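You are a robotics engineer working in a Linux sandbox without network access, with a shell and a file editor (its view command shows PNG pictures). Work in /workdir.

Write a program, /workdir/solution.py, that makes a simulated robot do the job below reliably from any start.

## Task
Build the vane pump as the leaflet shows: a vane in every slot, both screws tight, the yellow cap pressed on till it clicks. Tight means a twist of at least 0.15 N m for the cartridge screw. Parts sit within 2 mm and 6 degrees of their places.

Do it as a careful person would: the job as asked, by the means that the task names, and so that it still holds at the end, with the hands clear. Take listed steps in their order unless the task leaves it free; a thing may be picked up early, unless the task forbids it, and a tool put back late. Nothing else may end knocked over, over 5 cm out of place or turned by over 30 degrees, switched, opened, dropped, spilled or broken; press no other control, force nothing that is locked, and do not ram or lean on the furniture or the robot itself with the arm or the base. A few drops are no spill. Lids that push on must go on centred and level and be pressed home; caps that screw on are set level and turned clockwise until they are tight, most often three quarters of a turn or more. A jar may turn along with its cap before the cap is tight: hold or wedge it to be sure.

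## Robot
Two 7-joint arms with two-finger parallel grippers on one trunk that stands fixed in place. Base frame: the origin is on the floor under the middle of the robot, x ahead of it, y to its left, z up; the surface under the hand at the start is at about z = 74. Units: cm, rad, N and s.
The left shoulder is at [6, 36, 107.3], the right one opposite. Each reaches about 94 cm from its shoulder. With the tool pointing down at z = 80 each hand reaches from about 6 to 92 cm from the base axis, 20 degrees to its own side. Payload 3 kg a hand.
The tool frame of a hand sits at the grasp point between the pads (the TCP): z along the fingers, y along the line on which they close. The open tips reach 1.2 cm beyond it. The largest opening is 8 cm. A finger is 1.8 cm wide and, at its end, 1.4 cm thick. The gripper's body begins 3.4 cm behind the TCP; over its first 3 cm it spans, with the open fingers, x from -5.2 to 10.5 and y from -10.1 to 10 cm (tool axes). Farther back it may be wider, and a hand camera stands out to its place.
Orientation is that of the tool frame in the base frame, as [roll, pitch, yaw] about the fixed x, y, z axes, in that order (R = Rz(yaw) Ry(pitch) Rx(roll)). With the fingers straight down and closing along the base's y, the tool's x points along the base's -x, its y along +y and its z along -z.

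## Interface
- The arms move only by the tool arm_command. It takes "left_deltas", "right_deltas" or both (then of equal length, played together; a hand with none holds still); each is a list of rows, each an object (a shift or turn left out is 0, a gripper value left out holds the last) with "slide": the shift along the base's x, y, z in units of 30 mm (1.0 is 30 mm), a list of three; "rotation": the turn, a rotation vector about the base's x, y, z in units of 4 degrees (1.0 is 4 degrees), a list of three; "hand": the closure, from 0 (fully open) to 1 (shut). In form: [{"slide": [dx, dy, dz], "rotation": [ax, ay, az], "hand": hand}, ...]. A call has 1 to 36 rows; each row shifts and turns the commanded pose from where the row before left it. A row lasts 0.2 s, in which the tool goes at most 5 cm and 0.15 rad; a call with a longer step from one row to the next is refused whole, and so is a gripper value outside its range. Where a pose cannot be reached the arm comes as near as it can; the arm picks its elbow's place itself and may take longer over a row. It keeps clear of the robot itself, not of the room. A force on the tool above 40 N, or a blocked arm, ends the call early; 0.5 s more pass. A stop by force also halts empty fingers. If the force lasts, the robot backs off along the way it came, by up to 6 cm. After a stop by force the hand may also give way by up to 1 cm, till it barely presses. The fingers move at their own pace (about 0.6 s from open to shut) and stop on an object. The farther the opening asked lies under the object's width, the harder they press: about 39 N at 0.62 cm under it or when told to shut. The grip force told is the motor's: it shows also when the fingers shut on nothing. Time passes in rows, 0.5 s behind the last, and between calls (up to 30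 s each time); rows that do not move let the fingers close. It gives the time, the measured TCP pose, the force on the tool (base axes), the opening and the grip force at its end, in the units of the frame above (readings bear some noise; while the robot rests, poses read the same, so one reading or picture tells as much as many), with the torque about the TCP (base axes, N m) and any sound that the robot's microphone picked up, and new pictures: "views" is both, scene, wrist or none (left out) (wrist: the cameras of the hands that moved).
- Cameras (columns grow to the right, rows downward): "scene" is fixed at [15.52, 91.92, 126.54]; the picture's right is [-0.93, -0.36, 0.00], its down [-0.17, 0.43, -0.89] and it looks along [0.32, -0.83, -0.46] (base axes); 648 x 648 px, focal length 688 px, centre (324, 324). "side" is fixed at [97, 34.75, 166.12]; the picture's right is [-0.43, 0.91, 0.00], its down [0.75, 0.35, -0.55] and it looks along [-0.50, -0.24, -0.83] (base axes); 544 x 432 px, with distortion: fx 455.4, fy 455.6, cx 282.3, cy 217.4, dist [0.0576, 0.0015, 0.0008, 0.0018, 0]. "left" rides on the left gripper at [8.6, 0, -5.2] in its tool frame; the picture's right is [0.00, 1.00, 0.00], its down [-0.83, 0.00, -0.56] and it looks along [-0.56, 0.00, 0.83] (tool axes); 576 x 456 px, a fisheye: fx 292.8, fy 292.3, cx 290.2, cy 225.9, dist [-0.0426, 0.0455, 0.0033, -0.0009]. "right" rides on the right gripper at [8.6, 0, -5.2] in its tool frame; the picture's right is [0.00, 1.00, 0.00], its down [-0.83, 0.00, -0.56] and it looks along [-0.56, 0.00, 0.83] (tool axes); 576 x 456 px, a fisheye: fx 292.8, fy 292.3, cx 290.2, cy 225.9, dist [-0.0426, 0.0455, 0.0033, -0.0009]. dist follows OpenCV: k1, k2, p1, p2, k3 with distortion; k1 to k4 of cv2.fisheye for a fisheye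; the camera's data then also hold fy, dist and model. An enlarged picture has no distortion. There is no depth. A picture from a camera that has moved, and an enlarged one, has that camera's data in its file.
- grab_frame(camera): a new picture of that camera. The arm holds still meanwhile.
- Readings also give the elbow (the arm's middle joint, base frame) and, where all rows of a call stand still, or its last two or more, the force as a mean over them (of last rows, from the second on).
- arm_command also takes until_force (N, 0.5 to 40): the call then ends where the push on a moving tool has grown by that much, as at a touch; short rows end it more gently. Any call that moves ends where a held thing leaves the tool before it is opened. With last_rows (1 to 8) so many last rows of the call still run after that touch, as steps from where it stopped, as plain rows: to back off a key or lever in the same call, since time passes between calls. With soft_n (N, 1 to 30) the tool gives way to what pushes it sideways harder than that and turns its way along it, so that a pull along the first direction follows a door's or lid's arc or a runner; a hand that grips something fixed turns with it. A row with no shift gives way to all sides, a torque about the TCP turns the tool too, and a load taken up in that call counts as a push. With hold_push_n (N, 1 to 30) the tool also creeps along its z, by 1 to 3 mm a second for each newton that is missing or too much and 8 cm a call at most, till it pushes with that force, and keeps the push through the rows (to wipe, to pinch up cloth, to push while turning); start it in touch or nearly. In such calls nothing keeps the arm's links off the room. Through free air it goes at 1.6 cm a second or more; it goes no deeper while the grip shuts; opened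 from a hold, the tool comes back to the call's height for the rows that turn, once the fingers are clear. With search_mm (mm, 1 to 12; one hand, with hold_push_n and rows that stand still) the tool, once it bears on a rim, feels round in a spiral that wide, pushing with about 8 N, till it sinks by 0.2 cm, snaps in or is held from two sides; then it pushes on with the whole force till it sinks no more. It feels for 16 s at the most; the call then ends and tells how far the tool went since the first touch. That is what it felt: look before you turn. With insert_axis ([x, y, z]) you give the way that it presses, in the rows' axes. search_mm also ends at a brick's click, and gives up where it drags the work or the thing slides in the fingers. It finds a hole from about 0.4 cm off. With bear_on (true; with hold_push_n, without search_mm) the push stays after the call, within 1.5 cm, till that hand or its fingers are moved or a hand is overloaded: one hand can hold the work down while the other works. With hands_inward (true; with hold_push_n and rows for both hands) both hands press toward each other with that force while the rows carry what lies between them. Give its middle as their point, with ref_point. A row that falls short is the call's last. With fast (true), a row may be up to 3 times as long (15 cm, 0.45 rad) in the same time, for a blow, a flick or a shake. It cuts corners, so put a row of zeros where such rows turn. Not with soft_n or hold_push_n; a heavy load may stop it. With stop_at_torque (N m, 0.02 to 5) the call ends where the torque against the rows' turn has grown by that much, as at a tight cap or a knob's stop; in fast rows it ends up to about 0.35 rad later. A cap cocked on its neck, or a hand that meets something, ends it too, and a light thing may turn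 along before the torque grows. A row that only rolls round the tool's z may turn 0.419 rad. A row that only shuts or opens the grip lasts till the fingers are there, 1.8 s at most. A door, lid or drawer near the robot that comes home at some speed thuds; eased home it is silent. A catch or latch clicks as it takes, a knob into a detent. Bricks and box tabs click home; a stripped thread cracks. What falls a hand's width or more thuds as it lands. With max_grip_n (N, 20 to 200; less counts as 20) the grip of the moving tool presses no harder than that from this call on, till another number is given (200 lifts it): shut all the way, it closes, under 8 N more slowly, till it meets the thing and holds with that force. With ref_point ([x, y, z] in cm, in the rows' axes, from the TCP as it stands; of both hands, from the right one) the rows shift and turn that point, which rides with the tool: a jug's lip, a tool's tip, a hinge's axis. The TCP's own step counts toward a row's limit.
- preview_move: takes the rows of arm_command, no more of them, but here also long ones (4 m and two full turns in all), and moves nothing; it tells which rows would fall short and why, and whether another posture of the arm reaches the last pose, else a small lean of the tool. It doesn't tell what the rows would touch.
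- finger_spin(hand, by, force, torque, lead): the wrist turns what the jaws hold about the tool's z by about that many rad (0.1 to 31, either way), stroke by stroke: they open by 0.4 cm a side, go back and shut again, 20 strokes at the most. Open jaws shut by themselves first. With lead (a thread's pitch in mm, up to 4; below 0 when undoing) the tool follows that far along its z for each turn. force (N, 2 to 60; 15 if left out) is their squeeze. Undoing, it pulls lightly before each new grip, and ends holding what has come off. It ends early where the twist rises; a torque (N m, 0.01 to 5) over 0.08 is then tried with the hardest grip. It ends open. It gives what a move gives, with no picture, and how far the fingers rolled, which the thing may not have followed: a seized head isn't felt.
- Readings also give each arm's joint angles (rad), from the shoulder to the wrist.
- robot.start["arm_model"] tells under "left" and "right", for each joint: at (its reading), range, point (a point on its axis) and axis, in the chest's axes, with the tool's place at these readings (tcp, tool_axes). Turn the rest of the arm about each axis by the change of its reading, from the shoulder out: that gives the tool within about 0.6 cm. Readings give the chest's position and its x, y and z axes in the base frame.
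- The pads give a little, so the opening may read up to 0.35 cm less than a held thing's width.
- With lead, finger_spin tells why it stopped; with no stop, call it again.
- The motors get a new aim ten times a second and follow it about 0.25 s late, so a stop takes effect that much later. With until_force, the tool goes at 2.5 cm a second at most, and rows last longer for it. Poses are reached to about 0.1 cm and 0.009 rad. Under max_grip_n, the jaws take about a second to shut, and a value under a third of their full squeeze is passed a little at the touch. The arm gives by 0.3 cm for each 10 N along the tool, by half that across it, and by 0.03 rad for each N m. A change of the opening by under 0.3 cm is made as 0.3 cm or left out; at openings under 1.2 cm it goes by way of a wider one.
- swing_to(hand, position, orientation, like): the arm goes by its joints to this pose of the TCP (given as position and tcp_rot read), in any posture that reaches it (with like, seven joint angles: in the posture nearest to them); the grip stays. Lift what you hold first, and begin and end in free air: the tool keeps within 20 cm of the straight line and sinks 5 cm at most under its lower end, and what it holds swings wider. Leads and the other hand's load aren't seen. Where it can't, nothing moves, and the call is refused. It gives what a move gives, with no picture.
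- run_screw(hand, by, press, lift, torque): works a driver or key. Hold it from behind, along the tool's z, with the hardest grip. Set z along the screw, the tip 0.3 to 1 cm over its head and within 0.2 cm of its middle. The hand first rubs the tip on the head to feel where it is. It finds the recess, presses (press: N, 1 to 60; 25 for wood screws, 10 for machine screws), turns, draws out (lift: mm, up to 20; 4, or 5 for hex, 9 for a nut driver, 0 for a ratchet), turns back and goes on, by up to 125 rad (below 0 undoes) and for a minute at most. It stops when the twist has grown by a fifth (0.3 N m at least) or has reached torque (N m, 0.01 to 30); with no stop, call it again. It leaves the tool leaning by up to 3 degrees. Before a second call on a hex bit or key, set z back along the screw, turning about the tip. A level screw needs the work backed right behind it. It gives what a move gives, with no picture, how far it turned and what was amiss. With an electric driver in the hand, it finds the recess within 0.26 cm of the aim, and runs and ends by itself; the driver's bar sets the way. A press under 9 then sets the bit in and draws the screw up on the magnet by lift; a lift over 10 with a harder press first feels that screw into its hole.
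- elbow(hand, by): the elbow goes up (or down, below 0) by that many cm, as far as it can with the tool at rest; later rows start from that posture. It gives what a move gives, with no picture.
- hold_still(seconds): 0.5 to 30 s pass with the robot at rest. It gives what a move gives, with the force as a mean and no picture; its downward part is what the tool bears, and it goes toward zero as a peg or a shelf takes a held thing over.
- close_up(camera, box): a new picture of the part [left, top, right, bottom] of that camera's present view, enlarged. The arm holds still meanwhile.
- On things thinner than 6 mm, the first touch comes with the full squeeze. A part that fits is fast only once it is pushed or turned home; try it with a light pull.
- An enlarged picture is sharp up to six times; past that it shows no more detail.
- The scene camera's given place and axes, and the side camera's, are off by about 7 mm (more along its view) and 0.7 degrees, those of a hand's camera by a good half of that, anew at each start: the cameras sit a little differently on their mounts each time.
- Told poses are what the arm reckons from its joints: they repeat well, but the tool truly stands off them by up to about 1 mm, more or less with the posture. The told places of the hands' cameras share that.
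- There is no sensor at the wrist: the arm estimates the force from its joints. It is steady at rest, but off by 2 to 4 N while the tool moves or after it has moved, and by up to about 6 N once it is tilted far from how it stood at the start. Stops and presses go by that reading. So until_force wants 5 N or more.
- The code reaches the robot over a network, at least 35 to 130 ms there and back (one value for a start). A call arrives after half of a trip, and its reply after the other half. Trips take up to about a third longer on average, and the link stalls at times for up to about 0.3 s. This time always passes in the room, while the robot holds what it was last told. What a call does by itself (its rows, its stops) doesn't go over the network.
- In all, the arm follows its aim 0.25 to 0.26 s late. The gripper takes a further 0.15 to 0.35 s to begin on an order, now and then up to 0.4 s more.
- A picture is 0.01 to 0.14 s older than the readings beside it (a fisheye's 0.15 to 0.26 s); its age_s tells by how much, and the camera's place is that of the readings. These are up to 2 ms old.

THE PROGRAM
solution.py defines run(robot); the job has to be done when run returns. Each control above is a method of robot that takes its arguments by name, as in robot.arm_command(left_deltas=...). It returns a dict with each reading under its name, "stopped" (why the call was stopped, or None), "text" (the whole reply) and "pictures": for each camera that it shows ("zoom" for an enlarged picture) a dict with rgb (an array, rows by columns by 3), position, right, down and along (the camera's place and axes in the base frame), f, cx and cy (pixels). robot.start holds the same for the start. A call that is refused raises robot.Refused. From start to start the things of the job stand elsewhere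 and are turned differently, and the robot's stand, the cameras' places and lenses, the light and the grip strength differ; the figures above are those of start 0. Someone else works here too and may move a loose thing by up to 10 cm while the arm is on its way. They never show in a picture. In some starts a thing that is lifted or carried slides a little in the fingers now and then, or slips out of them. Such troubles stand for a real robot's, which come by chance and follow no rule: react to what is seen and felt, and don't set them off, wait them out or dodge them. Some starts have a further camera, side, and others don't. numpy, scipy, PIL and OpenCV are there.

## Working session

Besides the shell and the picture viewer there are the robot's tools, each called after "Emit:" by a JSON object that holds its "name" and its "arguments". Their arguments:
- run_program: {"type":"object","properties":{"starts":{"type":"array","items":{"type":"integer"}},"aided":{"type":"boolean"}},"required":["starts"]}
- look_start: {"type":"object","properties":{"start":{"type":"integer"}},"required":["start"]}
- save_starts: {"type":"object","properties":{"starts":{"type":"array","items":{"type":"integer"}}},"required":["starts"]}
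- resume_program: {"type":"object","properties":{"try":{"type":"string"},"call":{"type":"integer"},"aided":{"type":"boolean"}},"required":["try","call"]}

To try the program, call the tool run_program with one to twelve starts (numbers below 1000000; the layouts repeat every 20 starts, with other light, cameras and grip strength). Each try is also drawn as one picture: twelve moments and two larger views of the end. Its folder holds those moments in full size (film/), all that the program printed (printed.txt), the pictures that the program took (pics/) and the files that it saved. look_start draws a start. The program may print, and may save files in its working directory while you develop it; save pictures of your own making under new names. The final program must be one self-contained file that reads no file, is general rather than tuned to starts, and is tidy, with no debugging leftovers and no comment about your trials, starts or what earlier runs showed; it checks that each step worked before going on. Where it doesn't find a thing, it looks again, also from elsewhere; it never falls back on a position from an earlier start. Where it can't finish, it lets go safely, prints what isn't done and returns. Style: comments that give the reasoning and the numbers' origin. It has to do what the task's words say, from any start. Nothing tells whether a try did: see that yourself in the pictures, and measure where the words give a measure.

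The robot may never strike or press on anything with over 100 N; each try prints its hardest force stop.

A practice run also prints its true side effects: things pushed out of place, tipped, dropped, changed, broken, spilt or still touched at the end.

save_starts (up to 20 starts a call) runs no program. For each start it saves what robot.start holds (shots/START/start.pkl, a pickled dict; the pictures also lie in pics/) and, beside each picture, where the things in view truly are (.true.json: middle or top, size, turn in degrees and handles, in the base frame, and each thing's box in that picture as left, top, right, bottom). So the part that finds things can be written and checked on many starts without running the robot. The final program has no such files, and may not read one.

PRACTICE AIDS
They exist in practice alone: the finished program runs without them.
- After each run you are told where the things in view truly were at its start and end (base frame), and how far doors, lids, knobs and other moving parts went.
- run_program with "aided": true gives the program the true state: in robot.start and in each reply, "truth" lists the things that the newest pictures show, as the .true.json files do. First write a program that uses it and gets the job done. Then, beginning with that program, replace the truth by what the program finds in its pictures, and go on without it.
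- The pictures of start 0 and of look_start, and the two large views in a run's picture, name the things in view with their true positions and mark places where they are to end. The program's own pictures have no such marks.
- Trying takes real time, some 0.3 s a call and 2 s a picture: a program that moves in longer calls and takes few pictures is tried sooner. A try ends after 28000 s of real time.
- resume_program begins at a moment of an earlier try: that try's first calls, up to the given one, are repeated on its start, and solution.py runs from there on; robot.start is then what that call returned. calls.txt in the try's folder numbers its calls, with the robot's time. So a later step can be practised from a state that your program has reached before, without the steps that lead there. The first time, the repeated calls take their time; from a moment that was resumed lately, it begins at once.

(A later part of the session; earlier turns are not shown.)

```bash
cd /workdir && cat src/78_handle.py
```

```text
# ---------------------------------------------------------------- taking things and setting them down

TOUCH = 8                         # N; the arm's force reading is off by up to 4 N in a move

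# Where to tap round a hole that takes a tip from 0.22 cm off: along the hand's heading and across.
TAPS = [(0, 0), (0.27, 0), (-0.27, 0), (0.13, 0.25), (-0.13, -0.25), (0.13, -0.25), (-0.13, 0.25),
        (0.5, 0), (-0.5, 0), (0, 0)]

Pick = namedtuple("Pick", "cost arm part grip held")
Plan = namedtuple("Plan", "cost pick goal")


def effort(arm, tool):
    """A cost for a pose of the hand: low in the middle of the arm's ranges, infinite beyond them."""
    if not (tool.lean > PI - 0.9 and arm.reaches(tool) and arm.reaches(tool.raised(9))):
        return np.inf
    azimuth, stretch = arm.azimuth(tool.p), arm.stretch(tool)
    misses = sum(apart(tool.p, pose.p) < 6 and np.trace(tool.R.T @ pose.R) > 2.7 for pose in arm.missed)
    return (0.3 * abs(arm.yaw(tool) - azimuth) + 0.15 * max(stretch - 58, 0, 26 - stretch)
            + 2 * max(-arm.sign * azimuth - 0.8, 0) + 4 * misses)


def tightness(posts, tool, opening, slack=0.0):
    room = room_for(posts, tool, opening)
    return np.inf if room < -slack else 4 * max(0.6 - room, 0)


def hover(tool):
    """From here the camera sees what the hand is to take, past the fingers."""
    return Pose(tool.p + 6.5 * UP - 4 * tool.R[:, 2] * [1, 1, 0], tool.R)


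class Handler(Finder):

    # -------- choosing

    def picks(self, part, posts, slack=0.0, askew=0.0):
        """The ways in which a hand can get at the part. With slack, they may seem that much too tight.
        With askew, the jaws come at that angle to it and turn it as they shut."""
        picks, taken = [], part.turned(askew) if askew else part
        for grip in taken.grips():
            if askew:
                x, y, _ = grip.tool.into(part.pose.out(part.outline())).T
                grip = grip._replace(opening=min(2 * abs(y).max() + 0.6, 8), cost=grip.cost + 3 * abs(askew))
                if abs(x).min() > 0.9 and x.min() * x.max() > 0:
                    continue
            efforts = [effort(arm, grip.tool) if arm.reaches(hover(grip.tool)) else np.inf for arm in self.arms]
            tight = tightness(posts, grip.tool, grip.opening, slack) if min(efforts) < np.inf else np.inf
            if tight == np.inf or room_for(posts, hover(grip.tool), grip.opening) < 0:
                continue
            for arm, cost in zip(self.arms, efforts):
                for side, tool in part.failed:
                    alike = apart(tool.p, grip.tool.p) < 0.5 and abs(tool.R[:, 1] @ grip.tool.R[:, 1]) > 0.9
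                    cost += 0.5 * (side == arm.side) + 2.5 * alike
                if cost < np.inf:
                    picks.append(Pick(cost + tight + grip.cost, arm, part, grip, grip.tool.inverse() * taken.pose))
        return picks

    def plan(self, picks, goals, posts, free=0.0):
        """The easiest pick and goal such that the part gets to the goal, or to `free` above it; or None."""
        options = [Plan(pick.cost + effort(pick.arm, goal * pick.held.inverse()), pick, goal)
                   for pick in picks for goal in goals]
        best = None
        for cost, pick, goal in sorted(options, key=lambda option: option.cost):
            if cost >= (best.cost if best else np.inf):
                break
            cost += tightness(posts, (goal * pick.held.inverse()).raised(free), let_go_at(pick.grip.width))
            if cost < (best.cost if best else np.inf):
                best = Plan(cost, pick, goal)
        return best

    def perches(self, part, R, posts):
        """Poses in which the part can be left in orientation R, turned any way: the best places first."""
        rest = part.resting(R)
        size = Part(part.name, rest).size()
        if part.name == "key" and rest.lean < 0.4:
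            places, rest = [socket.p for socket in self.sockets("key")], Pose()
        else:
            # Open ground, well in from the bench's edges, near the pump, in reach of both arms.
            room = cv2.distanceTransform(self.area.astype(np.uint8), cv2.DIST_L2, 3)[::12, ::12] * CELL
            places, room = MAP[::12, ::12][room > size + 2], room[room > size + 2]
            gaps = np.hypot(places[:, :1] - posts[:, 0], places[:, 1:2] - posts[:, 1]) - posts[:, 2]
            free = (gaps + 4 * (posts[:, 3] < TABLE + 3)).min(axis=1)       # the palm passes over low things
            merit = (np.minimum(np.minimum(free, room + 5), 12)
                     - 0.12 * np.linalg.norm(places - self.pump.p, axis=1) - 0.3 * np.maximum(42 - places[:, 0], 0)
                     - 0.3 * np.maximum(np.hypot(places[:, 0] - 6, abs(places[:, 1]) + 36) - 72, 0))
            clear = gaps.min(axis=1) > size + 1
            places = places[clear][np.argsort(-merit[clear])[:60]]
        return [[standing(place, yaw) * rest for yaw in np.arange(0, 2 * PI, PI / 4)] for place in places]

    def ways_up(self, part, posts):
        """(picks, orientation) for each way of turning a fallen part toward upright on the bench."""
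        likes = [Part(part.name, pose, known="exactly", failed=part.failed) for pose in part.likenesses()]
        for rank in (0, 1):
            for like in likes:
                R = like.stood_up()[rank]
                goal = standing(TABLE * UP) * like.resting(R).raised(RACKED["key"][1] * (part.name == "key"))
                picks = [pick for pick in self.picks(like, posts)
                         if room_for(posts[:0], goal * pick.held.inverse(), 0) > 0
                         and (goal * pick.held.inverse()).lean > PI - 0.9]
                if picks:
                    yield picks, R

    def cost_from(self, part, goals, posts, free):
        """The cost of the next move of a part that has been left in this pose."""
        if part.ready:
            part.pose = standing(part.pose.p, part.pose.yaw) if part.upright else part.pose
            plan = self.plan(self.picks(part, posts), goals[::len(goals) // 8 or 1], posts, free)
            return plan.cost if plan else np.inf
        return min((pick.cost for picks, _ in self.ways_up(part, posts) for pick in picks), default=np.inf)

    def ways_out(self, part, posts):
        """(picks, orientation) for moving a part on the bench, from the most useful way to the last resort."""
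        if part.known == "exactly" and not part.ready:
            yield from self.ways_up(part, posts)
        yield self.picks(part, posts), part.pose.R
        for slack in (0, 0.5):
            angles = (0, 0.3, -0.3, 0.6, -0.6) if part.name in ACROSS and not part.racked else (0,)
            yield [pick for askew in angles for pick in self.picks(part, posts, slack, askew)], part.pose.R

    def plan_relay(self, part, goals, free):
        """A pick and a place to leave the part that bring it nearer to a goal: stood up if it has fallen
        over, else as it is, where it is easier to get at or where the other hand can take it."""
        posts = self.posts(without=part)
        unsure = part.known == "roughly" or part.pose.lean > 2.6
        for picks, R in self.ways_out(part, posts):
            found = []
            for poses in self.perches(part, R, posts) if picks else ():
                plans = sorted(filter(None, (self.plan(picks, [pose], posts) for pose in poses)), key=lambda plan: plan.cost)
                for plan in plans[:1 if part.upright and not part.shape.period else None]:
                    cost = 0 if unsure else self.cost_from(Part(part.name, plan.goal, known="exactly"), goals, posts, free)
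                    found += [plan._replace(cost=plan.cost + cost)] * int(cost < np.inf)
                if len(found) > 5:
                    break
            if found:
                return min(found, key=lambda plan: plan.cost)
        part.known = None
        part.failed.append((None, Pose(part.middle())))
        raise Trouble(f"no hand gets at the {part.name}")

    # -------- taking

    def take(self, pick):
        """Grip the part and lift it."""
        arm, part, grip = pick.arm, pick.part, pick.grip
        rough, opening, tool = part.known == "roughly", grip.opening, grip.tool
        part.known = None
        part.failed.append((arm.side, grip.tool))
        self.travel(arm, hover(grip.tool), opening)
        if not rough:
            pose, merit = locate(arm.look(part.middle(), part.size() + 1), part.shape, part.pose, 0.8, 0.1)
            if merit < GOOD:
                raise Trouble(f"the {part.name} isn't where it was seen")
            tool = pose * part.pose.inverse() * tool
        part.pose = tool * pick.held
        arm.move(tool.raised(3.5))
        # What is thin and lies flat is reached only with the tips right down, so they feel for the floor.
        feel = rough or tool.out(hand_points(opening)[0])[:, 2].min() < part.bottom() + 0.12
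        above = tool.raised(0.5 * feel)
        if arm.move(above, step=0.5, until_force=TOUCH):
            arm.settle(above, 0.06)
            if feel and not arm.move(tool.raised(-0.7), step=0.15, until_force=TOUCH - 2):
                part.pose = part.pose.raised(arm.pose().p[2] + 0.06 - tool.p[2])
        elif not rough and arm.aim.p[2] > above.p[2] + 0.25:
            raise Trouble(f"the fingers met something at the {part.name}")
        if feel:
            arm.move(arm.aim.raised(0.07))
        held = arm.pose().inverse() * part.pose
        held.p[1] = pick.held.p[1]                # shutting pushes it to the middle
        width = arm.set_jaws(0)
        sure = opening < grip.width + 1.21
        fits = abs(width - grip.width) < 0.25 if sure else 0.15 < width < opening - 0.3
        if fits and part.upright and not rough and part.size() > 2:
            # Had someone moved a large part meanwhile, the jaws could read the same on it.
            view = arm.look(part.middle(), part.size() + 1)
            fits = height_of(view, part.shape, arm.pose() * held, np.arange(-0.2, 0.25, 0.1))[1] > 0.33
        if not fits:
            arm.set_jaws(opening)
            raise Trouble(f"the jaws didn't close on the {part.name} as they should")
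        self.parts.remove(part)
        self.load = Load(arm, part, held, width)
        if not arm.move(arm.aim.raised(4), step=1.0, until_force=25):
            if arm.set_jaws(0) > 0.1:             # fast to the bench, whatever it is
                self.let_go()
            raise Trouble(f"the {part.name} didn't come up")
        part.failed.clear()
        part.racked = False

    def measure_hold(self):
        """Look at the part in the fingers and allow for how it has slid in them. Returns whether it shows."""
        arm, part, held, _ = self.load
        part.pose = arm.pose() * held
        if part.name == "key":
            # Side forces on its tip swing it between the pads. Tip and handle together show by how much.
            view = arm.look(part.pose.out(4.5 * UP), 6.2)
            poses = [refine(view, part.shape, part.pose.raised(rise), [0.2, 0.05, 0.2, 0.005, 0.02, 0.005],
                            view.tool.R, (0.2, 0.14, 0.08, 0.04)) for rise in (0, -0.3, -0.6, 0.3)]
            merit, pose = max(((agreement(view, part.shape, pose), pose) for pose in poses), key=lambda fit: fit[0])
        else:
            view = arm.look(part.middle(), part.size() + 1.2)
            rise, merit = height_of(view, part.shape, part.pose, np.arange(-0.9, 0.85, 0.05))
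            pose = part.pose.raised(rise if abs(rise) > 0.17 else 0)
        if merit > GOOD:
            self.load = self.load._replace(held=view.tool.inverse() * pose)
        return merit > GOOD

    def check_hold(self):
        if self.load.arm.read("opening") < 0.1:
            raise Trouble(f"the {self.load.part.name} has slipped out")
        if not self.measure_hold():
            raise Trouble(f"the {self.load.part.name} has shifted in the fingers")

    def fetch(self, part, goals, free=0.0):
        """Take the part so that it can go to one of the goals, and return that goal."""
        for _ in range(6):
            if not part.known:
                self.find(part)
            posts = self.posts(without=part)
            plan = part.ready and self.plan(self.picks(part, posts), goals, posts, free)
            _, pick, goal = plan or self.plan_relay(part, goals, free)
            part.pose = pick.part.pose
            self.take(pick._replace(part=part))
            if plan:
                return goal
            self.set_down(goal)
        raise Trouble(f"the {part.name} can't be brought into a good grip")

    # -------- setting down

    def let_go(self):
        """Open the jaws and draw the hand back. The part has to be looked at before it is taken again."""
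        arm, part, held, width = self.load
        part.pose, part.known = arm.pose() * held, None
        arm.set_jaws(let_go_at(width))
        self.parts.append(part)
        self.load = None
        back = Pose(arm.aim.p - 3 * arm.aim.R[:, 2], arm.aim.R)
        arm.move(back, back.raised(3), step=1.5)

    def lower(self, tool, entry, lift):
        """Lower the load into something that fits it closely from `entry` over the tool's pose on,
        and down to `lift` over it. Returns whether it went in."""
        arm, part, held, _ = self.load

        def caught(height):
            return arm.read("opening") > 0.1 and arm.pose().p[2] > tool.p[2] + height + 0.25

        # Screw and key would swing in the fingers rather than slide along, so they are tapped round the hole.
        for count, (ahead, aside) in enumerate(TAPS if part.name in PRONE else TAPS[:1]):
            shift = about_z(arm.yaw(tool)) @ [ahead, aside, 0]
            start = Pose(tool.p + shift, tool.R).raised(entry + 0.4)
            if count:
                arm.move(Pose(at_height(arm.aim.p, start.p[2]), start.R))
            if not arm.move(start, step=0.5, until_force=TOUCH):
                return False
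            arm.settle(start, point=held.p)
            end = start.raised(lift - entry - 0.4 - 0.15 * (lift == 0))
            if not arm.move(end, step=0.25, until_force=TOUCH) and not self.readings["stopped"]:
                arm.missed.append(end)
                return False
            if not caught(entry - 0.6):
                break
        # A firm push gets it past the chamfers; failing that, the hand feels round for the hole.
        if caught(lift):
            arm.move(end, step=0.25, until_force=2 * TOUCH)
        if caught(lift):
            arm.move(Pose(at_height(end.p, arm.aim.p[2] + 0.2), end.R))
            arm.play([{}] * 3, hold_push_n=10, search_mm=4, insert_axis=[0, 0, -1])
            arm.aim = arm.pose()
        return arm.read("opening") > 0.1 and not caught(lift)

    def set_down(self, goal):
        arm, part, held, _ = self.load
        tool = goal * held.inverse()
        part.racked = part.name == "key" and goal.lean < 0.4
        if part.racked:
            entry = (HOLDER_TOP if apart(goal.p, self.holder.p) < 1 else PIN_RACK_TOP) - RACKED["key"][1]
            self.travel(arm, tool.raised(entry + 2))
            if held.lean > PI - 0.3:              # held by its shaft, it is known better from how it lay
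                self.measure_hold()
            tool = goal * self.load.held.inverse()
            if not self.lower(tool, entry, 0) and arm.pose().p[2] > tool.p[2] + entry - 1.0:
                raise Trouble("the key doesn't go into the hole")
        else:
            self.travel(arm, tool.raised(4))
            # A narrow part topples from the least drop, so it is lowered till it touches.
            if arm.move(tool.raised(0.4), step=0.5, until_force=TOUCH):
                arm.move(tool.raised(-1.5), step=0.15, until_force=TOUCH - 2)
            if goal.lean > 0.4:                   # the tips may be on the bench, where they can't open
                arm.move(arm.aim.raised(0.1))
        self.let_go()

    def plan_with_load(self, goals):
        arm, part, held, width = self.load
        plan = self.plan([Pick(0, arm, part, Grip(None, width, None, 0), held)], goals, self.posts(), 0.1)
        return plan and plan.goal

    def free_hands(self):
        """After a mishap: note a part that has slipped out, or put down one that is still held."""
        if self.load and self.load.arm.set_jaws(0) < 0.1:
            arm, part, held, _ = self.load
            part.pose, part.racked, part.known = standing(at_height((arm.pose() * held).p, TABLE)) * part.rests()[0], False, None
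            self.parts.append(part)
            self.load = None
        for arm in self.arms:
            if arm.aim.p[2] < TABLE + 12:
                arm.move(arm.aim.raised(6), step=1.5)
        if self.load:
            arm, part, held, _ = self.load
            for rest in part.rests() + [Pose()] * (part.name == "key"):
                for poses in self.perches(part, rest.R, self.posts()):
                    goal = self.plan_with_load(poses)
                    if goal:
                        return self.set_down(goal)
            raise Trouble(f"there is no place to put the {part.name}")
```

```bash
cd /workdir && cat src/75_hunt.py
```

```text
# ---------------------------------------------------------------- looking for a part that isn't where it was

FINE = 0.125                      # cm per cell; a vane on its edge is three cells wide
WARM = ("plate", "bush", "cap", "key")


def overlap(view, part):
    """How well the part's silhouette matches the loose stuff at and round it, 0 to 1."""
    inside = np.zeros(view.stuff.shape, np.uint8)
    for solid in part.kind.solids:
        cv2.fillConvexPoly(inside, cv2.convexHull(view.project(part.pose.out(corners(solid))).astype(np.int32)), 1)
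    near = cv2.distanceTransform(1 - inside, cv2.DIST_L2, 3) < 0.4 * view.pixels_per_cm(part.pose.p)
    return float((view.stuff * inside).sum() / max((np.maximum(view.stuff, inside) * near).sum(), 1))


def cells(eye, grid, points):
    """The (column, row) of a level grid in which points show from the eye."""
    seen = eye + (points - eye) * (eye[2] - grid[0, 0, 2]) / np.maximum(eye[2] - points[:, 2:], 1)
    return np.rint((seen - grid[0, 0])[:, 1::-1] / FINE).astype(np.int32)


def leant(pose, socket):
    """The key with its handle where `pose` has it and its shaft in the socket. A pin's hole has so much
    play that the handle may fall 1 cm aside; under a third of that is the two arms' disagreement."""
    middle = pose.out(9 * UP)
    axis = middle - socket.out(0.9 * UP) if 0.33 < apart(middle, socket.p) < 1.3 else UP
    R = turn(np.cross(pose.R[:, 2], axis / np.linalg.norm(axis))) @ pose.R
    return Pose(middle - 9 * R[:, 2], R)


class Finder(Bench):

    def bolts(self):
        """The racks' bolts and the holes in the pump's flange, which look like a pin from above."""
        points = [rack.out([side * (10.35 if index else 9.1), 0, 0])
                  for index, rack in enumerate(self.racks) for side in (-1, 1)]
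        points += [self.pump.out([side * 6.35, 0, 0]) for side in (-1, 1)]
        return [(x, y, 0.5, TABLE + 1) for x, y, _ in points]

    def covered(self, view, grid, part):
        """Where on a level grid the known things other than the part show."""
        eye, mask = view.camera().p, np.zeros(grid.shape[:2], np.uint8)
        for x, y, radius, top in self.other_posts(part) + self.bolts():
            if top < eye[2] - 5:
                scale = (eye[2] - grid[0, 0, 2]) / (eye[2] - top)
                ends = cells(eye, grid, np.array([(x, y, grid[0, 0, 2]), (x, y, top)]))
                cv2.line(mask, *ends.tolist(), 1, int(2 * (radius * scale + 0.35) / FINE))
        return mask > 0

    def fit_key(self, views, key, point):
        """The key's pose however it leans: where its silhouette best covers its colours in all the pictures.
        The handle is fitted first, near the point in the first picture; then the shaft is swung round it."""
        grid, eyes = flat_grid(at_height(point, TABLE + 0.5), 18, FINE), [view.camera().p for view in views]
        pieces = [corners(solid) for solid in key.kind.solids[:2]] + [np.vstack(handle())[:, :3]]
        # The right colour counts 1 and a wrong one -1. Grey on other things says nothing, and a
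        # warm tone little, as glare on the handle has it too.
        votes = []
        for view in views:
            grey, warm, orange = (view.sample(view.colours[name], grid) for name in ("grey", "warm", "orange"))
            votes.append([np.minimum(2 * grey - 1, in_sight(view, grid) & ~self.covered(view, grid, key))]
                         + [view.shows(grid) * (2 * orange + 0.6 * warm - 1)] * 2)

        def posed(x):
            R = about_z(x[3]) @ turn([0, x[4], 0]) @ turn([x[5], 0, 0])
            sighted = eyes[0] + (point - eyes[0]) * (eyes[0][2] - x[2]) / (eyes[0] - point)[2]
            return Pose(sighted + [x[0], x[1], 0] - R @ key.centre, R)

        def misfit(x, chosen=(0, 1, 2)):
            pose = posed(x)
            total = 10 * abs(pose.p[2] - TABLE) * (0 in chosen)       # a shaft that doesn't show points down
            for eye, vote in zip(eyes, votes):
                painted = np.zeros(grid.shape[:2], np.uint8)
                for index in chosen:
                    cv2.fillConvexPoly(painted, cv2.convexHull(cells(eye, grid, pose.out(pieces[index]))), 1 + index)
                total -= sum(vote[index][painted == 1 + index].sum() for index in chosen)
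            return total

        bounds = [(-1.5, 1.5), (-1.5, 1.5), (TABLE + 0.7, TABLE + 17), (0, PI), (-1.4, 1.4), (0, PI)]
        x = differential_evolution(misfit, bounds, args=([2],), seed=0, polish=False).x
        x = min((np.append(x[:5], roll) for roll in np.arange(0, 2 * PI, 0.03)), key=misfit)
        play = np.array([0.4, 0.4, 0.8, 0.15, 0.3, 0.2])
        return posed(differential_evolution(misfit, np.c_[x - play, x + play], x0=x, seed=0, polish=False).x)

    def strays(self, view, part):
        """Poses (x along the longer side) of patches that are no known thing, and have about the
        part's size and colour. Nothing but the key is orange, so that shows on other things, too."""
        maps, eye = view.colours, view.camera().p
        grid = flat_grid(at_height(eye, TABLE + 0.5), min(34, 1.2 * (eye[2] - TABLE)), FINE)
        if part.name == "key":
            patches = view.sample(maps["orange"], grid) > 0.5
        else:
            patches = (view.sample(view.stuff, grid) > 0.5) & ~self.covered(view, grid, part)
        patches = (patches & on_map(self.area, grid)).astype(np.uint8)
        # Thin seams show where two colours meet. Patches cut by the picture's rim can't be judged.
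        patches = cv2.morphologyEx(patches, cv2.MORPH_OPEN, np.ones((3, 3), np.uint8))
        unseen = ~in_sight(view, grid)
        unseen[[0, -1]] = unseen[:, [0, -1]] = True
        count, labels, stats, _ = cv2.connectedComponentsWithStats(patches | unseen)
        areas = [cv2.contourArea(cv2.convexHull(rest.out(part.outline())[:, :2].astype(np.float32)))
                 for rest in part.rests()]
        warmth, found = view.sample(maps["warm"] + maps["orange"], grid), []
        for label in range(1, count):
            if max(0.25 * min(areas), 0.6) < stats[label, cv2.CC_STAT_AREA] * FINE ** 2 < 3 * max(areas):
                patch = labels == label
                if not unseen[patch].any() and (warmth[patch].mean() > 0.3) == (part.name in WARM):
                    axis = np.linalg.eigh(np.cov(grid[patch][:, :2].T))[1][:, 1]
                    found.append(standing(at_height(grid[patch].mean(axis=0), TABLE), np.arctan2(axis[1], axis[0])))
        return found

    def sockets(self, name):
        """Where parts of this name can stand in a rack. The key fits the pins' holes, too."""
        if name == "vane":
            return [rack * Pose(place) for rack in self.racks[1:] for place in VANE_PLACES]
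        holes = [self.racks[0] * Pose(place) for place in PIN_PLACES]
        return {"pin": holes, "key": [self.holder] + holes}.get(name, [])

    def floors(self, part, point, within):
        """The heights of what the part could rest on within that distance of a point."""
        loose = [post for other in self.parts if other is not part and not other.racked for post in other.posts()]
        fixed = [post for post in map(tuple, self.posts(without=part)) if post not in loose]
        heights = set()
        for place in [point] + [point + within * heading(angle) for angle in ROUND_ABOUT[::2]]:
            # A loose thing may have been moved, and a ring is hollow: the bench counts there, too.
            for posts in (fixed, fixed + loose):
                under = [top for x, y, radius, top in posts if radius > 0.9 and apart((x, y), place) < radius]
                heights.add(round(max(under, default=TABLE), 2))
        return np.array(sorted(heights))

    def inspect(self, part, point):
        """A close look for the part near this point, in each way that it can rest. What fits from
        above is checked aslant, which tells a hole from a top, and one height from another."""
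        arm = self.nearer_arm(point)
        view = self.look_down(arm, point, part.size() + 2.5)
        guesses = [(Part(part.name, standing(at_height(point, floor), part.pose.yaw) * rest), 2.2)
                   for floor in self.floors(part, point, 2.2) for rest in part.rests()]
        guesses += [(Part(part.name, standing(socket.p, (part.pose if part.racked else socket).yaw), racked=True),
                     2.2 if part.name == "key" else 0.7)
                    for socket in self.sockets(part.name) if apart(socket.p, point) < 2.5]
        fits = []
        for guess, span in guesses:
            start = guess.pose
            guess.pose, merit = locate(view, guess.shape, start, span)
            if guess.shape is KEY_IN_HOLE:
                guess.pose, merit = locate(view, guess.shape, leant(guess.pose, start), 0.4, 0.05)
            covers = overlap(view, guess)
            taken = any(other is not part and other.name == part.name and apart(other.middle(), guess.middle()) < 0.9
                        for other in self.parts)
            borne = guess.racked or np.min(abs(self.floors(part, guess.middle(), 0.5) - guess.bottom())) < 0.1
            if merit > GOOD and covers > 0.35 and borne and not taken:
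                fits.append((merit + covers, guess))
        if fits:
            likeliest = max(fits, key=lambda fit: fit[0])[1]
            aslant, best = self.look_down(arm, likeliest.middle(), part.size() + 2, 14, aslant=True), 0
            for score, guess in fits:
                pose, merit = locate(aslant, guess.shape, guess.pose, 0.5, 0.05)
                shift = apart(pose.p, guess.pose.p)
                if merit > GOOD and shift < 0.4 and score + merit - shift > best:
                    best = score + merit - shift
                    part.pose, part.racked, part.known = guess.pose, guess.racked, "exactly"
        return view

    def candidates(self, part, last, stage):
        """Where to look: where it was last, then at strays round that place, then at any on the bench."""
        if stage == 0:
            return [last]
        if stage == 1:
            views = [self.look_down(self.nearer_arm(last), at_height(last, TABLE), 18, 26)]
        else:
            views = self.survey(wider=stage > 2)
        places = [pose.p + 0.5 * UP for view in views for pose in self.strays(view, part)]
        return sorted(places, key=lambda place: apart(place, last))

    def find_leaning(self, part, view, patch):
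        """A part that shows as this patch but fits no resting pose leans on something."""
        if part.name == "key":
            arm, point = self.nearer_arm(patch.p), patch.out(0.5 * UP)
            asides = [side * 7 * heading(arm.azimuth(point) + PI / 2) for side in (-1, 1)]
            part.pose = self.fit_key([view] + [self.look_down(arm, point + aside, 20, 26) for aside in asides], part, point)
        else:
            part.pose = patch * ([rest for rest in part.rests() if 1 < rest.lean < 2] + part.rests())[0]
        part.racked, part.known = False, "roughly"

    def find(self, part):
        last, checked, patches = part.middle(), [], []
        for stage in range(4):
            for point in self.candidates(part, last, stage):
                if len(checked) > 5 * stage:
                    break
                if part.failures_at(point) > 5 or any(apart(point, other) < 1.5 for other in checked):
                    continue
                checked.append(point)
                view = self.inspect(part, point)
                if part.known:
                    if not part.upright and part.failures_at(point) > 2:
                        part.known = "roughly"
                    return
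                patches += [(view, pose) for pose in self.strays(view, part) if apart(pose.p, point) < 1 + part.size() / 2]
            if patches and (stage > 1 or part.name == "key"):
                return self.find_leaning(part, *patches[0])
        raise Trouble(f"the {part.name} is nowhere to be seen")

    def find_body(self, shape):
        """Find the pump anew by its red flange. Both ways round it looks alike; the nearer turn is taken."""
        view = self.look_down(self.nearer_arm(self.pump.p) if not self.load else self.load.arm, self.pump.p, 24, 28)
        top = np.median(shape.edges[0][:, 2]) * UP
        for place in [self.pump.p] + [spot.pose.p for spot in spots(view, ["body"])]:
            view = self.look_down(self.nearer_arm(place) if not self.load else self.load.arm, place + top, 9)
            pose, merit = locate(view, shape, standing(place, self.pump.yaw), 5)
            if merit > GOOD:
                self.pump = pose
                return
        raise Trouble("the pump is nowhere to be seen")
```

```bash
cd /workdir && cat src/60_parts.py src/70_bench.py
```

```text
# ---------------------------------------------------------------- the parts and how to hold them

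# shape:  its edges when it stands free
# solids: (radius, half thickness or None if round, bottom, top) of the pieces that make it up
# grips:  (distance from its axis, angle in degrees, what the jaws read, a cost) of places to grip it upright
# tips:   how high over its foot the finger tips are then
Kind = namedtuple("Kind", "shape solids grips tips")


def all_round(width):
    return [(0, degrees, width, 0) for degrees in range(0, 180, 18)]


KINDS = {
    "pin": Kind(PIN, [(0.4, None, 0, PIN_LONG)], all_round(0.7), 2.3),
    # The ring is wider than the jaws open: one finger goes into its bore.
    "ring": Kind(RING, [(4.4, None, 0, THICK)],
                 [(3.77, 0, 1.25, 0), (3.77, 180, 1.25, 0), (3.585, 90, 1.6, 0.4), (3.585, 270, 1.6, 0.4)], 1.1),
    # Rotor, vane and bush are held by their top only, as the fingers can't follow them in.
    "rotor": Kind(ROTOR, [(2.7, None, 0, THICK)], all_round(5.35), 1.25),
    "vane": Kind(VANE, [(0.6, 0.2, 0, THICK)], [(0, 90, 0.35, 0), (0, 0, 1.15, 20)], 1.4),
    "plate": Kind(PLATE, [(4.4, None, 0, DISC), (2.12, None, DISC, 1.45), (1.8, None, 1.45, THICK)],
                  all_round(4.18), 0.95),
    "bush": Kind(BUSH, [(0.88, None, 0, 1.75), (1.3, None, 1.75, BUSH_TALL)], all_round(2.55), 1.3),
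    "screw": Kind(SCREW, [(0.39, None, 0.1, SHANK), (0.65, None, SHANK, SHANK + HEAD)], all_round(1.25), SHANK + 0.2),
    "cap": Kind(CAP, [(2.14, None, 0, CAP_TALL)], all_round(4.18), 0.25),
    "key": Kind(KEY, [(0.33, None, 0, 6.85), (0.65, None, 6.85, 8), (3.8, 0.8, 8, 10)], [(0, 90, 1.57, 0)], 8.1),
}
ROUND_ABOUT = np.radians(np.arange(0, 360, 18))
# In rack or holder: what shows of a part, and how high its foot is over the bench.
RACKED = {"pin": (PIN_IN_HOLE, 0.6), "vane": (VANE_IN_RACK, 0.5), "key": (KEY_IN_HOLE, 0.6)}
# The other ways in which a part comes to rest: the lean of its axis, and its turn about the axis.
# Screw and bush slope as they lie, being thicker at the top; the key lies level on its heavy handle.
RESTS = {"pin": [(PI / 2, 0)], "vane": [(PI / 2, PI / 2), (PI / 2, 0)], "bush": [(PI / 2 - 0.235, 0), (PI, 0)],
         "screw": [(PI / 2 - 0.068, 0)], "key": [(PI / 2, PI / 2), (PI, 0)]}
PRONE = ("screw", "key")          # these don't stand on their tips

# With the fingers at the bench, the hand can tilt 0.92 rad with the camera up and 0.65 rad with
# it down. So what lies is taken at nearly the first tilt, and stands when the hand has the second.
STEEP, SWING = 0.86, 1.51
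# Grips across a part that isn't upright: how far from its foot, the tilts, and a cost.
# A vane's width may lie between the very edges of the pads.
ACROSS = {"screw": [(SHANK + HEAD / 2, (0, 0.3, 0.75), 0), (2.7, (0, 0.3), 1), (1.3, (0, 0.3, 0.6), 2)],
          "pin": [(3.1, (0, 0.3, 0.75, STEEP), 0), (1.9, (0, 0.3), 0), (0.3, (0, 0.6), 1)],
          "vane": [(1.8, (0.6, STEEP), 0), (1.1, (0, 0.3), 0), (-0.2, (0, 0.3), 1.5), (2.4, (0, 0.3), 1.5)],
          "bush": [(1.87, (0, 0.3, 0.75, STEEP), 0), (0.3, (0, STEEP), 1)],
          "key": [(5.2, (0, 0.3, 0.75), 0), (2.5, (0, 0.3, 0.75), 1)]}

# width: what the jaws will read; opening: how wide they come down
Grip = namedtuple("Grip", "tool width opening cost")


def tool_at(tips, yaw, tilt):
    """The tool's pose with the finger tips' lowest corner as low as `tips`, and their middle over it."""
    R = tool_axes(yaw, tilt)
    return Pose(tips - TIP * R[:, 2] + 0.9 * abs(np.sin(tilt)) * UP, R)


@lru_cache(maxsize=None)
def corners(solid):
    radius, half, bottom, top = solid
    if half is None:
        return np.vstack([arc(radius, z, 16, start=-PI / 16, end=31 * PI / 16)[:, :3] for z in (bottom, top)])
    return block((-radius, radius), (-half, half), (bottom, top), (3, 2, 2))


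class Part:
    """A loose part. `known` is "exactly" after a close look, "roughly" for one that shows but
    fits no resting pose (it leans on something), and None where it has to be looked for."""

    def __init__(self, name, pose, racked=False, known=None, failed=()):
        self.name, self.kind = name, KINDS[name]
        self.pose, self.racked, self.known = pose, racked, known
        self.failed = list(failed)    # (side, tool pose) of grips that came to nothing

    @property
    def upright(self):
        return self.pose.lean < 0.4

    @property
    def ready(self):
        """Whether it can go into the pump in one grip. A lying screw can: it is turned up on the way."""
        return self.known == "exactly" and (self.upright or self.name == "screw")

    @property
    def shape(self):
        return RACKED[self.name][0] if self.racked else self.kind.shape

    @property
    def length(self):
        return self.kind.solids[-1][3]

    @property
    def centre(self):
        """Its middle in its own frame. Of the key, the handle is what shows from afar."""
        return (9 if self.name == "key" else self.length / 2) * UP

    def middle(self):
        return self.pose.out(self.centre)

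    def size(self):
        if self.name == "key":
            return 4.0 if self.upright else 8.0
        return max(np.hypot(solid[0], self.length / 2) for solid in self.kind.solids)

    def outline(self):
        """Points on its surface, in its own frame."""
        return np.vstack([corners(solid) for solid in self.kind.solids])

    def bottom(self):
        return float(self.pose.out(self.outline())[:, 2].min())

    def resting(self, R):
        """Its pose in orientation R with its middle over the origin and its lowest point at z = 0."""
        return Pose(at_height(-R @ self.centre, -(self.outline() @ R[2]).min()), R)

    def rests(self):
        leans = [(0, 0)] * (self.name not in PRONE) + RESTS.get(self.name, [])
        return [self.resting(turn([0, lean, 0]) @ about_z(spin)) for lean, spin in leans]

    def likenesses(self):
        """Poses in which it looks the same: pin and vane end for end, round things upside down turned."""
        if self.pose.lean > 2.6:
            return [self.pose * standing((0, 0, 0), angle) for angle in np.arange(0, 2 * PI, self.shape.period or PI / 4)]
        flipped = self.pose * Pose(self.length * UP, turn([PI, 0, 0]))
        return [self.pose] + [flipped] * (self.name in ("pin", "vane"))

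    def bearing(self):
        """The way in which its top points, seen from above; upside down, a way fixed in the part."""
        x, y, _ = self.pose.R[:, 2] if self.pose.lean < 2.6 else -self.pose.R[:, 1]
        return float(np.arctan2(y, x))

    def stood_up(self):
        """Its orientations when turned toward upright as far as one grip allows, the best first.
        One upside down gets only onto its side, and may be left to fall the last bit."""
        swings = (self.pose.lean, SWING) if self.pose.lean < 1.6 else (SWING, SWING - 0.12)
        return [turn(swing * heading(self.bearing() - PI / 2)) @ self.pose.R for swing in swings]

    def posts(self):
        """Upright cylinders (x, y, radius, top) that enclose it."""
        posts = []
        for solid in self.kind.solids:
            radius, half, bottom, top = solid
            half = half or radius
            highest, inset = self.pose.out(corners(solid))[:, 2].max(), min(half, (top - bottom) / 2)
            counts = (int(1.5 * (radius - half) / half) + 1, 1, 1 if self.upright else 6)
            centres = self.pose.out(block((half - radius, radius - half), (0, 0), (bottom + inset, top - inset), counts))
            posts += [(x, y, half, highest) for x, y, _ in centres]
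        return posts

    def width(self, way, station=None):
        """What the jaws read when they close this way on it, `station` from its foot."""
        points = np.vstack([corners(solid) for solid in self.kind.solids
                            if station is None or solid[2] - 0.9 < station < solid[3] + 0.9])
        return float(np.ptp(self.pose.out(points) @ way)) - 0.06

    def grips(self):
        """The ways to take it. A tilt gets past obstacles and farther out."""
        ways = []
        if self.upright:
            for radius, degrees, width, cost in self.kind.grips:
                point = polar(radius, degrees, self.kind.tips)
                ways += [(self.pose * tool_at(point, np.radians(degrees + side), tilt), width, cost + 12 * abs(tilt))
                         for side in (-90, 90) for tilt in ((0,) if self.name == "key" else (0, 0.3, -0.2, 0.6))]
        else:
            places = [(station, 0, 0, tilts, cost) for station, tilts, cost in ACROSS[self.name]]
            if self.name == "key":                        # by an end of its handle
                places += [(9, aside, PI / 2, (0, 0.3), 2) for aside in (-2.6, 2.6)]
            elif self.pose.lean < 2.6:                    # by its ends, also off centre beside an obstacle
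                places += [(self.length / 2, aside, PI / 2, (0, 0.3, 0.6), 2 + abs(aside))
                           for aside in (0, -0.6, 0.6, -1, 1) if abs(aside) < self.kind.solids[-1][0] + 0.41]
            bearing, floor = self.bearing(), max(self.bottom(), TABLE)
            for station, aside, angle, tilts, cost in places:
                across = self.pose.R[:, 0] if self.name == "key" else heading(bearing + PI / 2)
                point = self.pose.out(station * UP) + aside * across
                point[2] = max(point[2] - 0.6, floor + 0.08)
                width = self.width(heading(bearing + angle + PI / 2), None if angle and self.name != "key" else station)
                # The shift brings the low corner of a tilted pad, not its middle, to the part.
                ways += [(tool_at(point - 0.45 * np.sin(2 * tilt) * heading(yaw), yaw, tilt), width, cost + tilt)
                         for yaw in bearing + angle + np.array([0, PI]) for tilt in tilts]
        spare = 2.2 if self.known == "roughly" else 1.2
        return [Grip(tool, width, min(width + spare, 8), cost) for tool, width, cost in ways]

    def turned(self, angle):
        """The part as it would be if turned about its middle. Jaws that come askew turn it so."""
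        pivot = standing(self.middle())
        return Part(self.name, pivot * standing((0, 0, 0), angle) * pivot.inverse() * self.pose,
                    known="exactly", failed=self.failed)

    def failures_at(self, point):
        return sum(apart(tool.p, point) < self.size() + 1.5 for _, tool in self.failed)


def let_go_at(width):
    """Jaws open by at least 3 mm, and go to openings under 1.2 cm by way of wider ones."""
    return max(width + 0.55, 1.25)


def clearance(posts, points):
    """How far the points are from every post (x, y, radius, top)."""
    low, high = points.min(axis=0), points.max(axis=0)
    near = posts[(posts[:, :2] + posts[:, 2:3] > low[:2] - 3).all(axis=1)
                 & (posts[:, :2] - posts[:, 2:3] < high[:2] + 3).all(axis=1) & (posts[:, 3] > low[2] - 3)]
    beside = np.hypot(points[:, :1] - near[:, 0], points[:, 1:2] - near[:, 1]) - near[:, 2]
    return np.maximum(beside, points[:, 2:] - near[:, 3]).min(initial=3)


def room_for(posts, tool, opening):
    """What is left round the hand beyond a margin of 0.5 mm at the fingers and 5 mm elsewhere.
    The bench's height is known exactly, so half of that margin does there."""
    fingers, hand = (tool.out(points) for points in hand_points(opening))
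    if fingers[:, 2].min() < TABLE + 0.04 or hand[:, 2].min() < TABLE + 0.25:
        return -np.inf
    return min(clearance(posts, fingers) - 0.05, (clearance(posts, hand) - 0.5) / 2)


# ---------------------------------------------------------------- the bench and the two arms over it

HIGH = TABLE + 39                 # over everything on the bench, the leaflet too
VANE_PLACES = [(x, 0, 0.5) for x in 4.2 * np.arange(-2, 3)]          # feet, in a rack's frame
PIN_PLACES = [(x, 0, 0.6) for x in 4.4 * np.arange(-1.5, 2)]
PIN_RACK_TOP, HOLDER_TOP = 2.35, 3.6
STOCK = {"body": 1, "rack": 3, "key": 1, "plate": 1, "ring": 1, "rotor": 1, "cap": 1, "bush": 1, "screw": 2}
GOOD = 0.45                       # a true fit agrees by 0.55 to 1, a false one of a large part by under 0.3

# What a hand holds: `held` is the part's pose in the tool's frame.
Load = namedtuple("Load", "arm part held width")


class Bench:
    """What stands where, and moves that keep clear of it."""

    def __init__(self, robot):
        self.readings = dict(robot.start)
        self.arms = [Arm(robot, self.readings, side) for side in ("left", "right")]
        self.postures = [(arm.aim, arm.read("joint angles")) for arm in self.arms]
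        self.pump, self.fitted = None, []         # the body's pose; (name, pose in its frame) of what is on it
        self.parts, self.load = [], None
        self.racks, self.leaflet, self.holder = [], None, None
        self.edge, self.area = None, None

    # -------- obstacles

    def rack_posts(self):
        posts = []
        for index, rack in enumerate(self.racks):
            half, radius, top = (8.6, 1.05, 1.7) if index else (7.0, 1.4, PIN_RACK_TOP)
            rows = [(x, radius, top) for x in np.linspace(-half, half, 25)]
            rows += [(side * (half + 1.9), 0.9, 0.7) for side in (-1, 1)]             # lugs with bolts
            posts += [(*rack.out([x, 0, 0])[:2], radius, TABLE + top) for x, radius, top in rows]
        return posts

    def flange_posts(self):
        rows = [(0, 4.9)] + [(side * x, radius) for side in (-1, 1) for x, radius in ((2.2, 3.9), (4.2, 2.8), (6.1, 1.8))]
        return [(*self.pump.out([x, 0, 0])[:2], radius, TABLE + 1.5) for x, radius in rows] if self.pump else []

    def other_posts(self, without=None):
        posts = [post for part in self.parts if part is not without for post in part.posts()]
        if self.pump:
            posts += [(*self.pump.p[:2], radius, TABLE + top) for radius, _, top in [(4.5, 0, FACE)] + SHAFT]
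            posts += [post for name, seat in self.fitted for post in Part(name, self.pump * seat).posts()]
        if self.holder:
            posts.append((*self.holder.p[:2], 2.6, TABLE + HOLDER_TOP))
        if self.leaflet:
            board = block((1, LEAFLET_DEEP), (-LEAFLET_WIDE / 2 + 0.5, LEAFLET_WIDE / 2 - 0.5), (0, 0), (10, 22, 1))
            posts += [(*self.leaflet.out(p)[:2], 1.4, TABLE + p[0] / LEAFLET_DEEP * LEAFLET_TALL + 0.5) for p in board]
        return posts

    def posts(self, without=None):
        """Everything on the bench as upright cylinders (x, y, radius, top)."""
        back = [(self.edge + BACK + 8, y, 8, HIGH - 4) for y in range(-96, 97, 4)]
        return np.array(self.rack_posts() + self.flange_posts() + self.other_posts(without) + back)

    # -------- moving

    def carried(self, arm):
        """Points on what this hand holds, in tool axes."""
        holds = self.load and self.load.arm is arm
        return self.load.held.out(self.load.part.outline()) if holds else np.zeros((0, 3))

    def first_free(self, arm, tools):
        """The first of these poses that the arm reaches and has room in, or None."""
        posts, opening = self.posts(), arm.read("opening")
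        return next((tool for tool in tools if arm.reaches(tool) and room_for(posts, tool, opening) > 0.5), None)

    def park(self, arm):
        goal = Pose([32, 62 * arm.sign, HIGH - 2], tool_axes(0.7 * arm.sign))
        if np.linalg.norm(arm.aim.p - goal.p) > 2:
            arm.move(Pose(at_height(arm.aim.p, HIGH - 2), arm.aim.R))
            arm.move(goal)

    def unwind(self, arm):
        """Bring an arm whose elbow has got into a corner back to the posture that it began in."""
        pose, joints = self.postures[arm.sign < 0]
        arm.move(Pose(at_height(arm.aim.p, HIGH), arm.aim.R))
        arm.call("swing_to", hand=arm.side, position=at_height(pose.p, HIGH).tolist(),
                 orientation=Rotation.from_matrix(pose.R).as_euler("xyz").tolist(), like=list(joints))
        arm.aim = arm.pose()

    def travel(self, arm, goal, opening=None):
        """Go to the goal on the lowest level on which the hand and its load clear everything by 2 cm."""
        self.park(self.arms[arm.sign > 0])
        posts = self.posts()
        points = np.vstack([*hand_points(max(arm.read("opening"), opening or 0)), self.carried(arm)])

        def clear(pose):
            return min(clearance(posts, pose.out(points)), pose.out(points)[:, 2].min() - TABLE) > 2

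        for last in (False, True):
            for z in np.append(np.arange(min(arm.aim.p[2], goal.p[2]), HIGH, 2.5), HIGH):
                ends = [pose.raised(max(z - pose.p[2], 0)) for pose in (arm.aim, goal)]
                if all(map(clear, arm.track(*ends, 2.0))):
                    break
            if arm.move(*ends, goal, opening=opening):
                return
            if self.readings["stopped"]:
                raise Trouble(self.readings["stopped"])
            if last:
                arm.missed.append(goal)
                raise Trouble(f"the {arm.side} arm doesn't get where it is sent")
            self.unwind(arm)

    # -------- looking

    def survey(self, wider):
        """Wide pictures of the whole bench; the wider round also looks from other places."""
        places = [(48, 44, 0.3), (64, 44, 0.1), (64, 14, 0.1), (48, 14, 0.3)]
        if wider:
            places += [(38, 26, 0.3), (56, 0, 0.2), (70, 28, 0.1), (60, 58, 0.1), (38, 56, 0.3)]
        views = []
        for arm in self.arms:
            self.park(self.arms[arm.sign > 0])
            arm.move(Pose(at_height(arm.aim.p, HIGH), arm.aim.R))
            for x, y, tilt in places:
                arm.move(Pose([x, y * arm.sign, HIGH], tool_axes(0, tilt)))
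                views.append(arm.look_round())
        return views

    def take_stock(self, views):
        """Note what the survey shows. Returns whether that is everything."""
        bench, other = bench_map(views)
        self.leaflet = find_leaflet(bench, other)
        self.edge, self.area = work_area(bench)
        found = [spot for view in views for spot in spots(view, SPOTS) if on_map(self.area, spot.pose.p)]
        found = sort_out(found, STOCK)
        # The pins' rack is the short one: 16.4 cm against 19.
        self.racks = [spot.pose for spot in sorted(found, key=lambda spot: spot.length) if spot.kind == "rack"]
        self.parts = []
        for spot in found:
            if spot.kind == "body":
                self.pump = self.pump or spot.pose
            elif spot.kind == "key":
                self.holder = spot.pose.raised(RACKED["key"][1])
                self.parts.append(Part("key", self.holder, racked=True))
            elif spot.kind in KINDS:
                part = Part(spot.kind, spot.pose)
                part.pose = spot.pose * part.rests()[0]
                self.parts.append(part)
        return len(found) == sum(STOCK.values())

    def look_down(self, arm, point, radius, height=17.0, aslant=False):
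        """An enlarged picture from nearly straight above, or aslant from a side with a free sight,
        as far as the arm can take that."""
        posts, azimuth, poses = self.posts(), arm.azimuth(point), []
        height += self.carried(arm)[:, 2].max(initial=0)
        slants = [(0, 8), (0, 16), (0, 0)] if aslant else [(0.3, 0), (0, 0), (0, 8), (0, 16)]
        for lift, (tilt, back), turned in product((0, 6, 12), slants, (0, 0.7, -0.7, 1.4, -1.4, 2.1, -2.1)):
            R = tool_axes(azimuth + turned, tilt)
            eye = point + (height + lift) * UP - (1 + back + 10 * (0.3 - tilt)) * heading(azimuth + turned)
            pose = Pose(eye - R @ CAMERA.p, R)
            if arm.reaches(pose) and room_for(posts, pose, 8) > 1:
                if not aslant or clearance(posts, np.linspace(point, eye, 30)[5:]) > 0.8:
                    poses = [pose]
                    break
                poses.append(pose)
        if not poses:
            raise Trouble("there is no place to look from")
        self.travel(arm, poses[0])
        return arm.look(point, radius)

    def nearer_arm(self, point):
        return min(self.arms, key=lambda arm: apart(arm.shoulder, point))

    def calibrate(self, arm):
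        """Measure the camera's mount: a known part has to come out in one place, seen from all sides,
        from far and from near. The body serves best; an arm that is far from it takes plate or ring."""
        targets = [(BODY, self.pump, FACE, 0)]
        targets += [(part.shape, part.pose, THICK, 10) for part in self.parts if part.name in ("plate", "ring")]
        shape, pose, top, _ = min(targets, key=lambda t: max(apart(arm.shoulder, t[1].p), 60) + t[3])
        # Till the mount is known, the part may seem a centimetre higher or lower than it is.
        view = self.look_down(arm, pose.out(top * UP), 11)
        pose, merit = max((locate(view, shape, pose.raised(off), 6, rise=0.5) for off in (0, -0.5, 0.5, -1, 1)),
                          key=lambda fit: fit[1])
        views, poses = [], []
        point, azimuth = at_height(pose.p, TABLE + top), arm.azimuth(pose.p)
        for yaw, height, aside in ((0, 16, (4, 6, 0)), (1.5, 8, (0, 0, 0)), (0, 5.5, (0, 0, 0)),
                                   (-1.5, 8, (0, 0, 0)), (-2.4, 15, (2, -6, 0)), (-3.0, 7, (0, 0, 0))):
            yaw = azimuth + yaw * arm.sign
            place = point + height * UP + about_z(yaw) @ aside
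            tool = self.first_free(arm, [Pose(place + lift * UP - shy * heading(azimuth), tool_axes(yaw))
                                         for shy in (0, 3, 6) for lift in (0, 3, 6)])
            if tool is not None and merit > 0.4:
                self.travel(arm, tool)
                view = arm.look(point, 6.5)
                guesses = [standing(at_height(point, pose.p[2] + off), pose.yaw) for off in (0, -0.4, 0.4)]
                seen, agrees = max((locate(view, shape, guess, 2.2, 0.05, rise=0.5) for guess in guesses),
                                   key=lambda fit: fit[1])
                if agrees > 0.4:
                    pose = seen
                    views.append(view)
                    poses.append(seen)
        if len(views) < 4:
            raise Trouble("the part to measure the camera on wasn't seen")
        pose, scatter = fit_mount(views, shape, poses)
        if scatter > 0.3:
            arm.mount[:] = 0
            raise Trouble("the part to measure the camera on has moved")
        if shape is BODY:
            self.pump = pose

    def find_racked(self):
        """Measure each rack by what stands in it. A vane stands in every place of their two racks;
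        of the pins' four holes two are empty, and the rack's blue tells a hole from a pin's top."""
        for index, rack in enumerate(self.racks):
            name, places, count = ("vane", VANE_PLACES, 5) if index else ("pin", PIN_PLACES, 2)
            view, found = self.look_down(self.nearer_arm(rack.p), rack.out(3 * UP), 10, 20), []
            for place in places:
                part = Part(name, rack * Pose(place), racked=True)
                pose, merit = locate(view, part.shape, part.pose, 1.4, 0.05)
                blue = view.sample(view.colours["blue"], flat_grid(pose.out(part.length * UP), 0.1, 0.1)).mean()
                found.append((merit - blue, place, pose.p - part.pose.p))
            _, filled, shifts = zip(*sorted(found, key=lambda fit: -fit[0])[:count])
            self.racks[index] = Pose(rack.p + np.median(shifts, axis=0), rack.R)
            self.parts += [Part(name, self.racks[index] * Pose(place), True, "exactly") for place in filled]
        key = next(part for part in self.parts if part.name == "key")
        pose, merit = locate(self.look_down(self.nearer_arm(key.pose.p), key.middle(), 6.5), key.shape, key.pose, 2.2)
        if merit > GOOD:
            self.holder = key.pose = pose

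    def prepare(self):
        self.pump = None
        views = self.survey(wider=False)
        if not self.take_stock(views):
            views += self.survey(wider=True)
            self.take_stock(views)
        if self.pump is None or self.holder is None or len(self.racks) < 3:
            raise Trouble("the body, the key or a rack wasn't seen")
        for arm in self.arms[::-1]:
            if not arm.mount.any():
                self.calibrate(arm)
        self.take_stock(views)
        self.find_racked()
```

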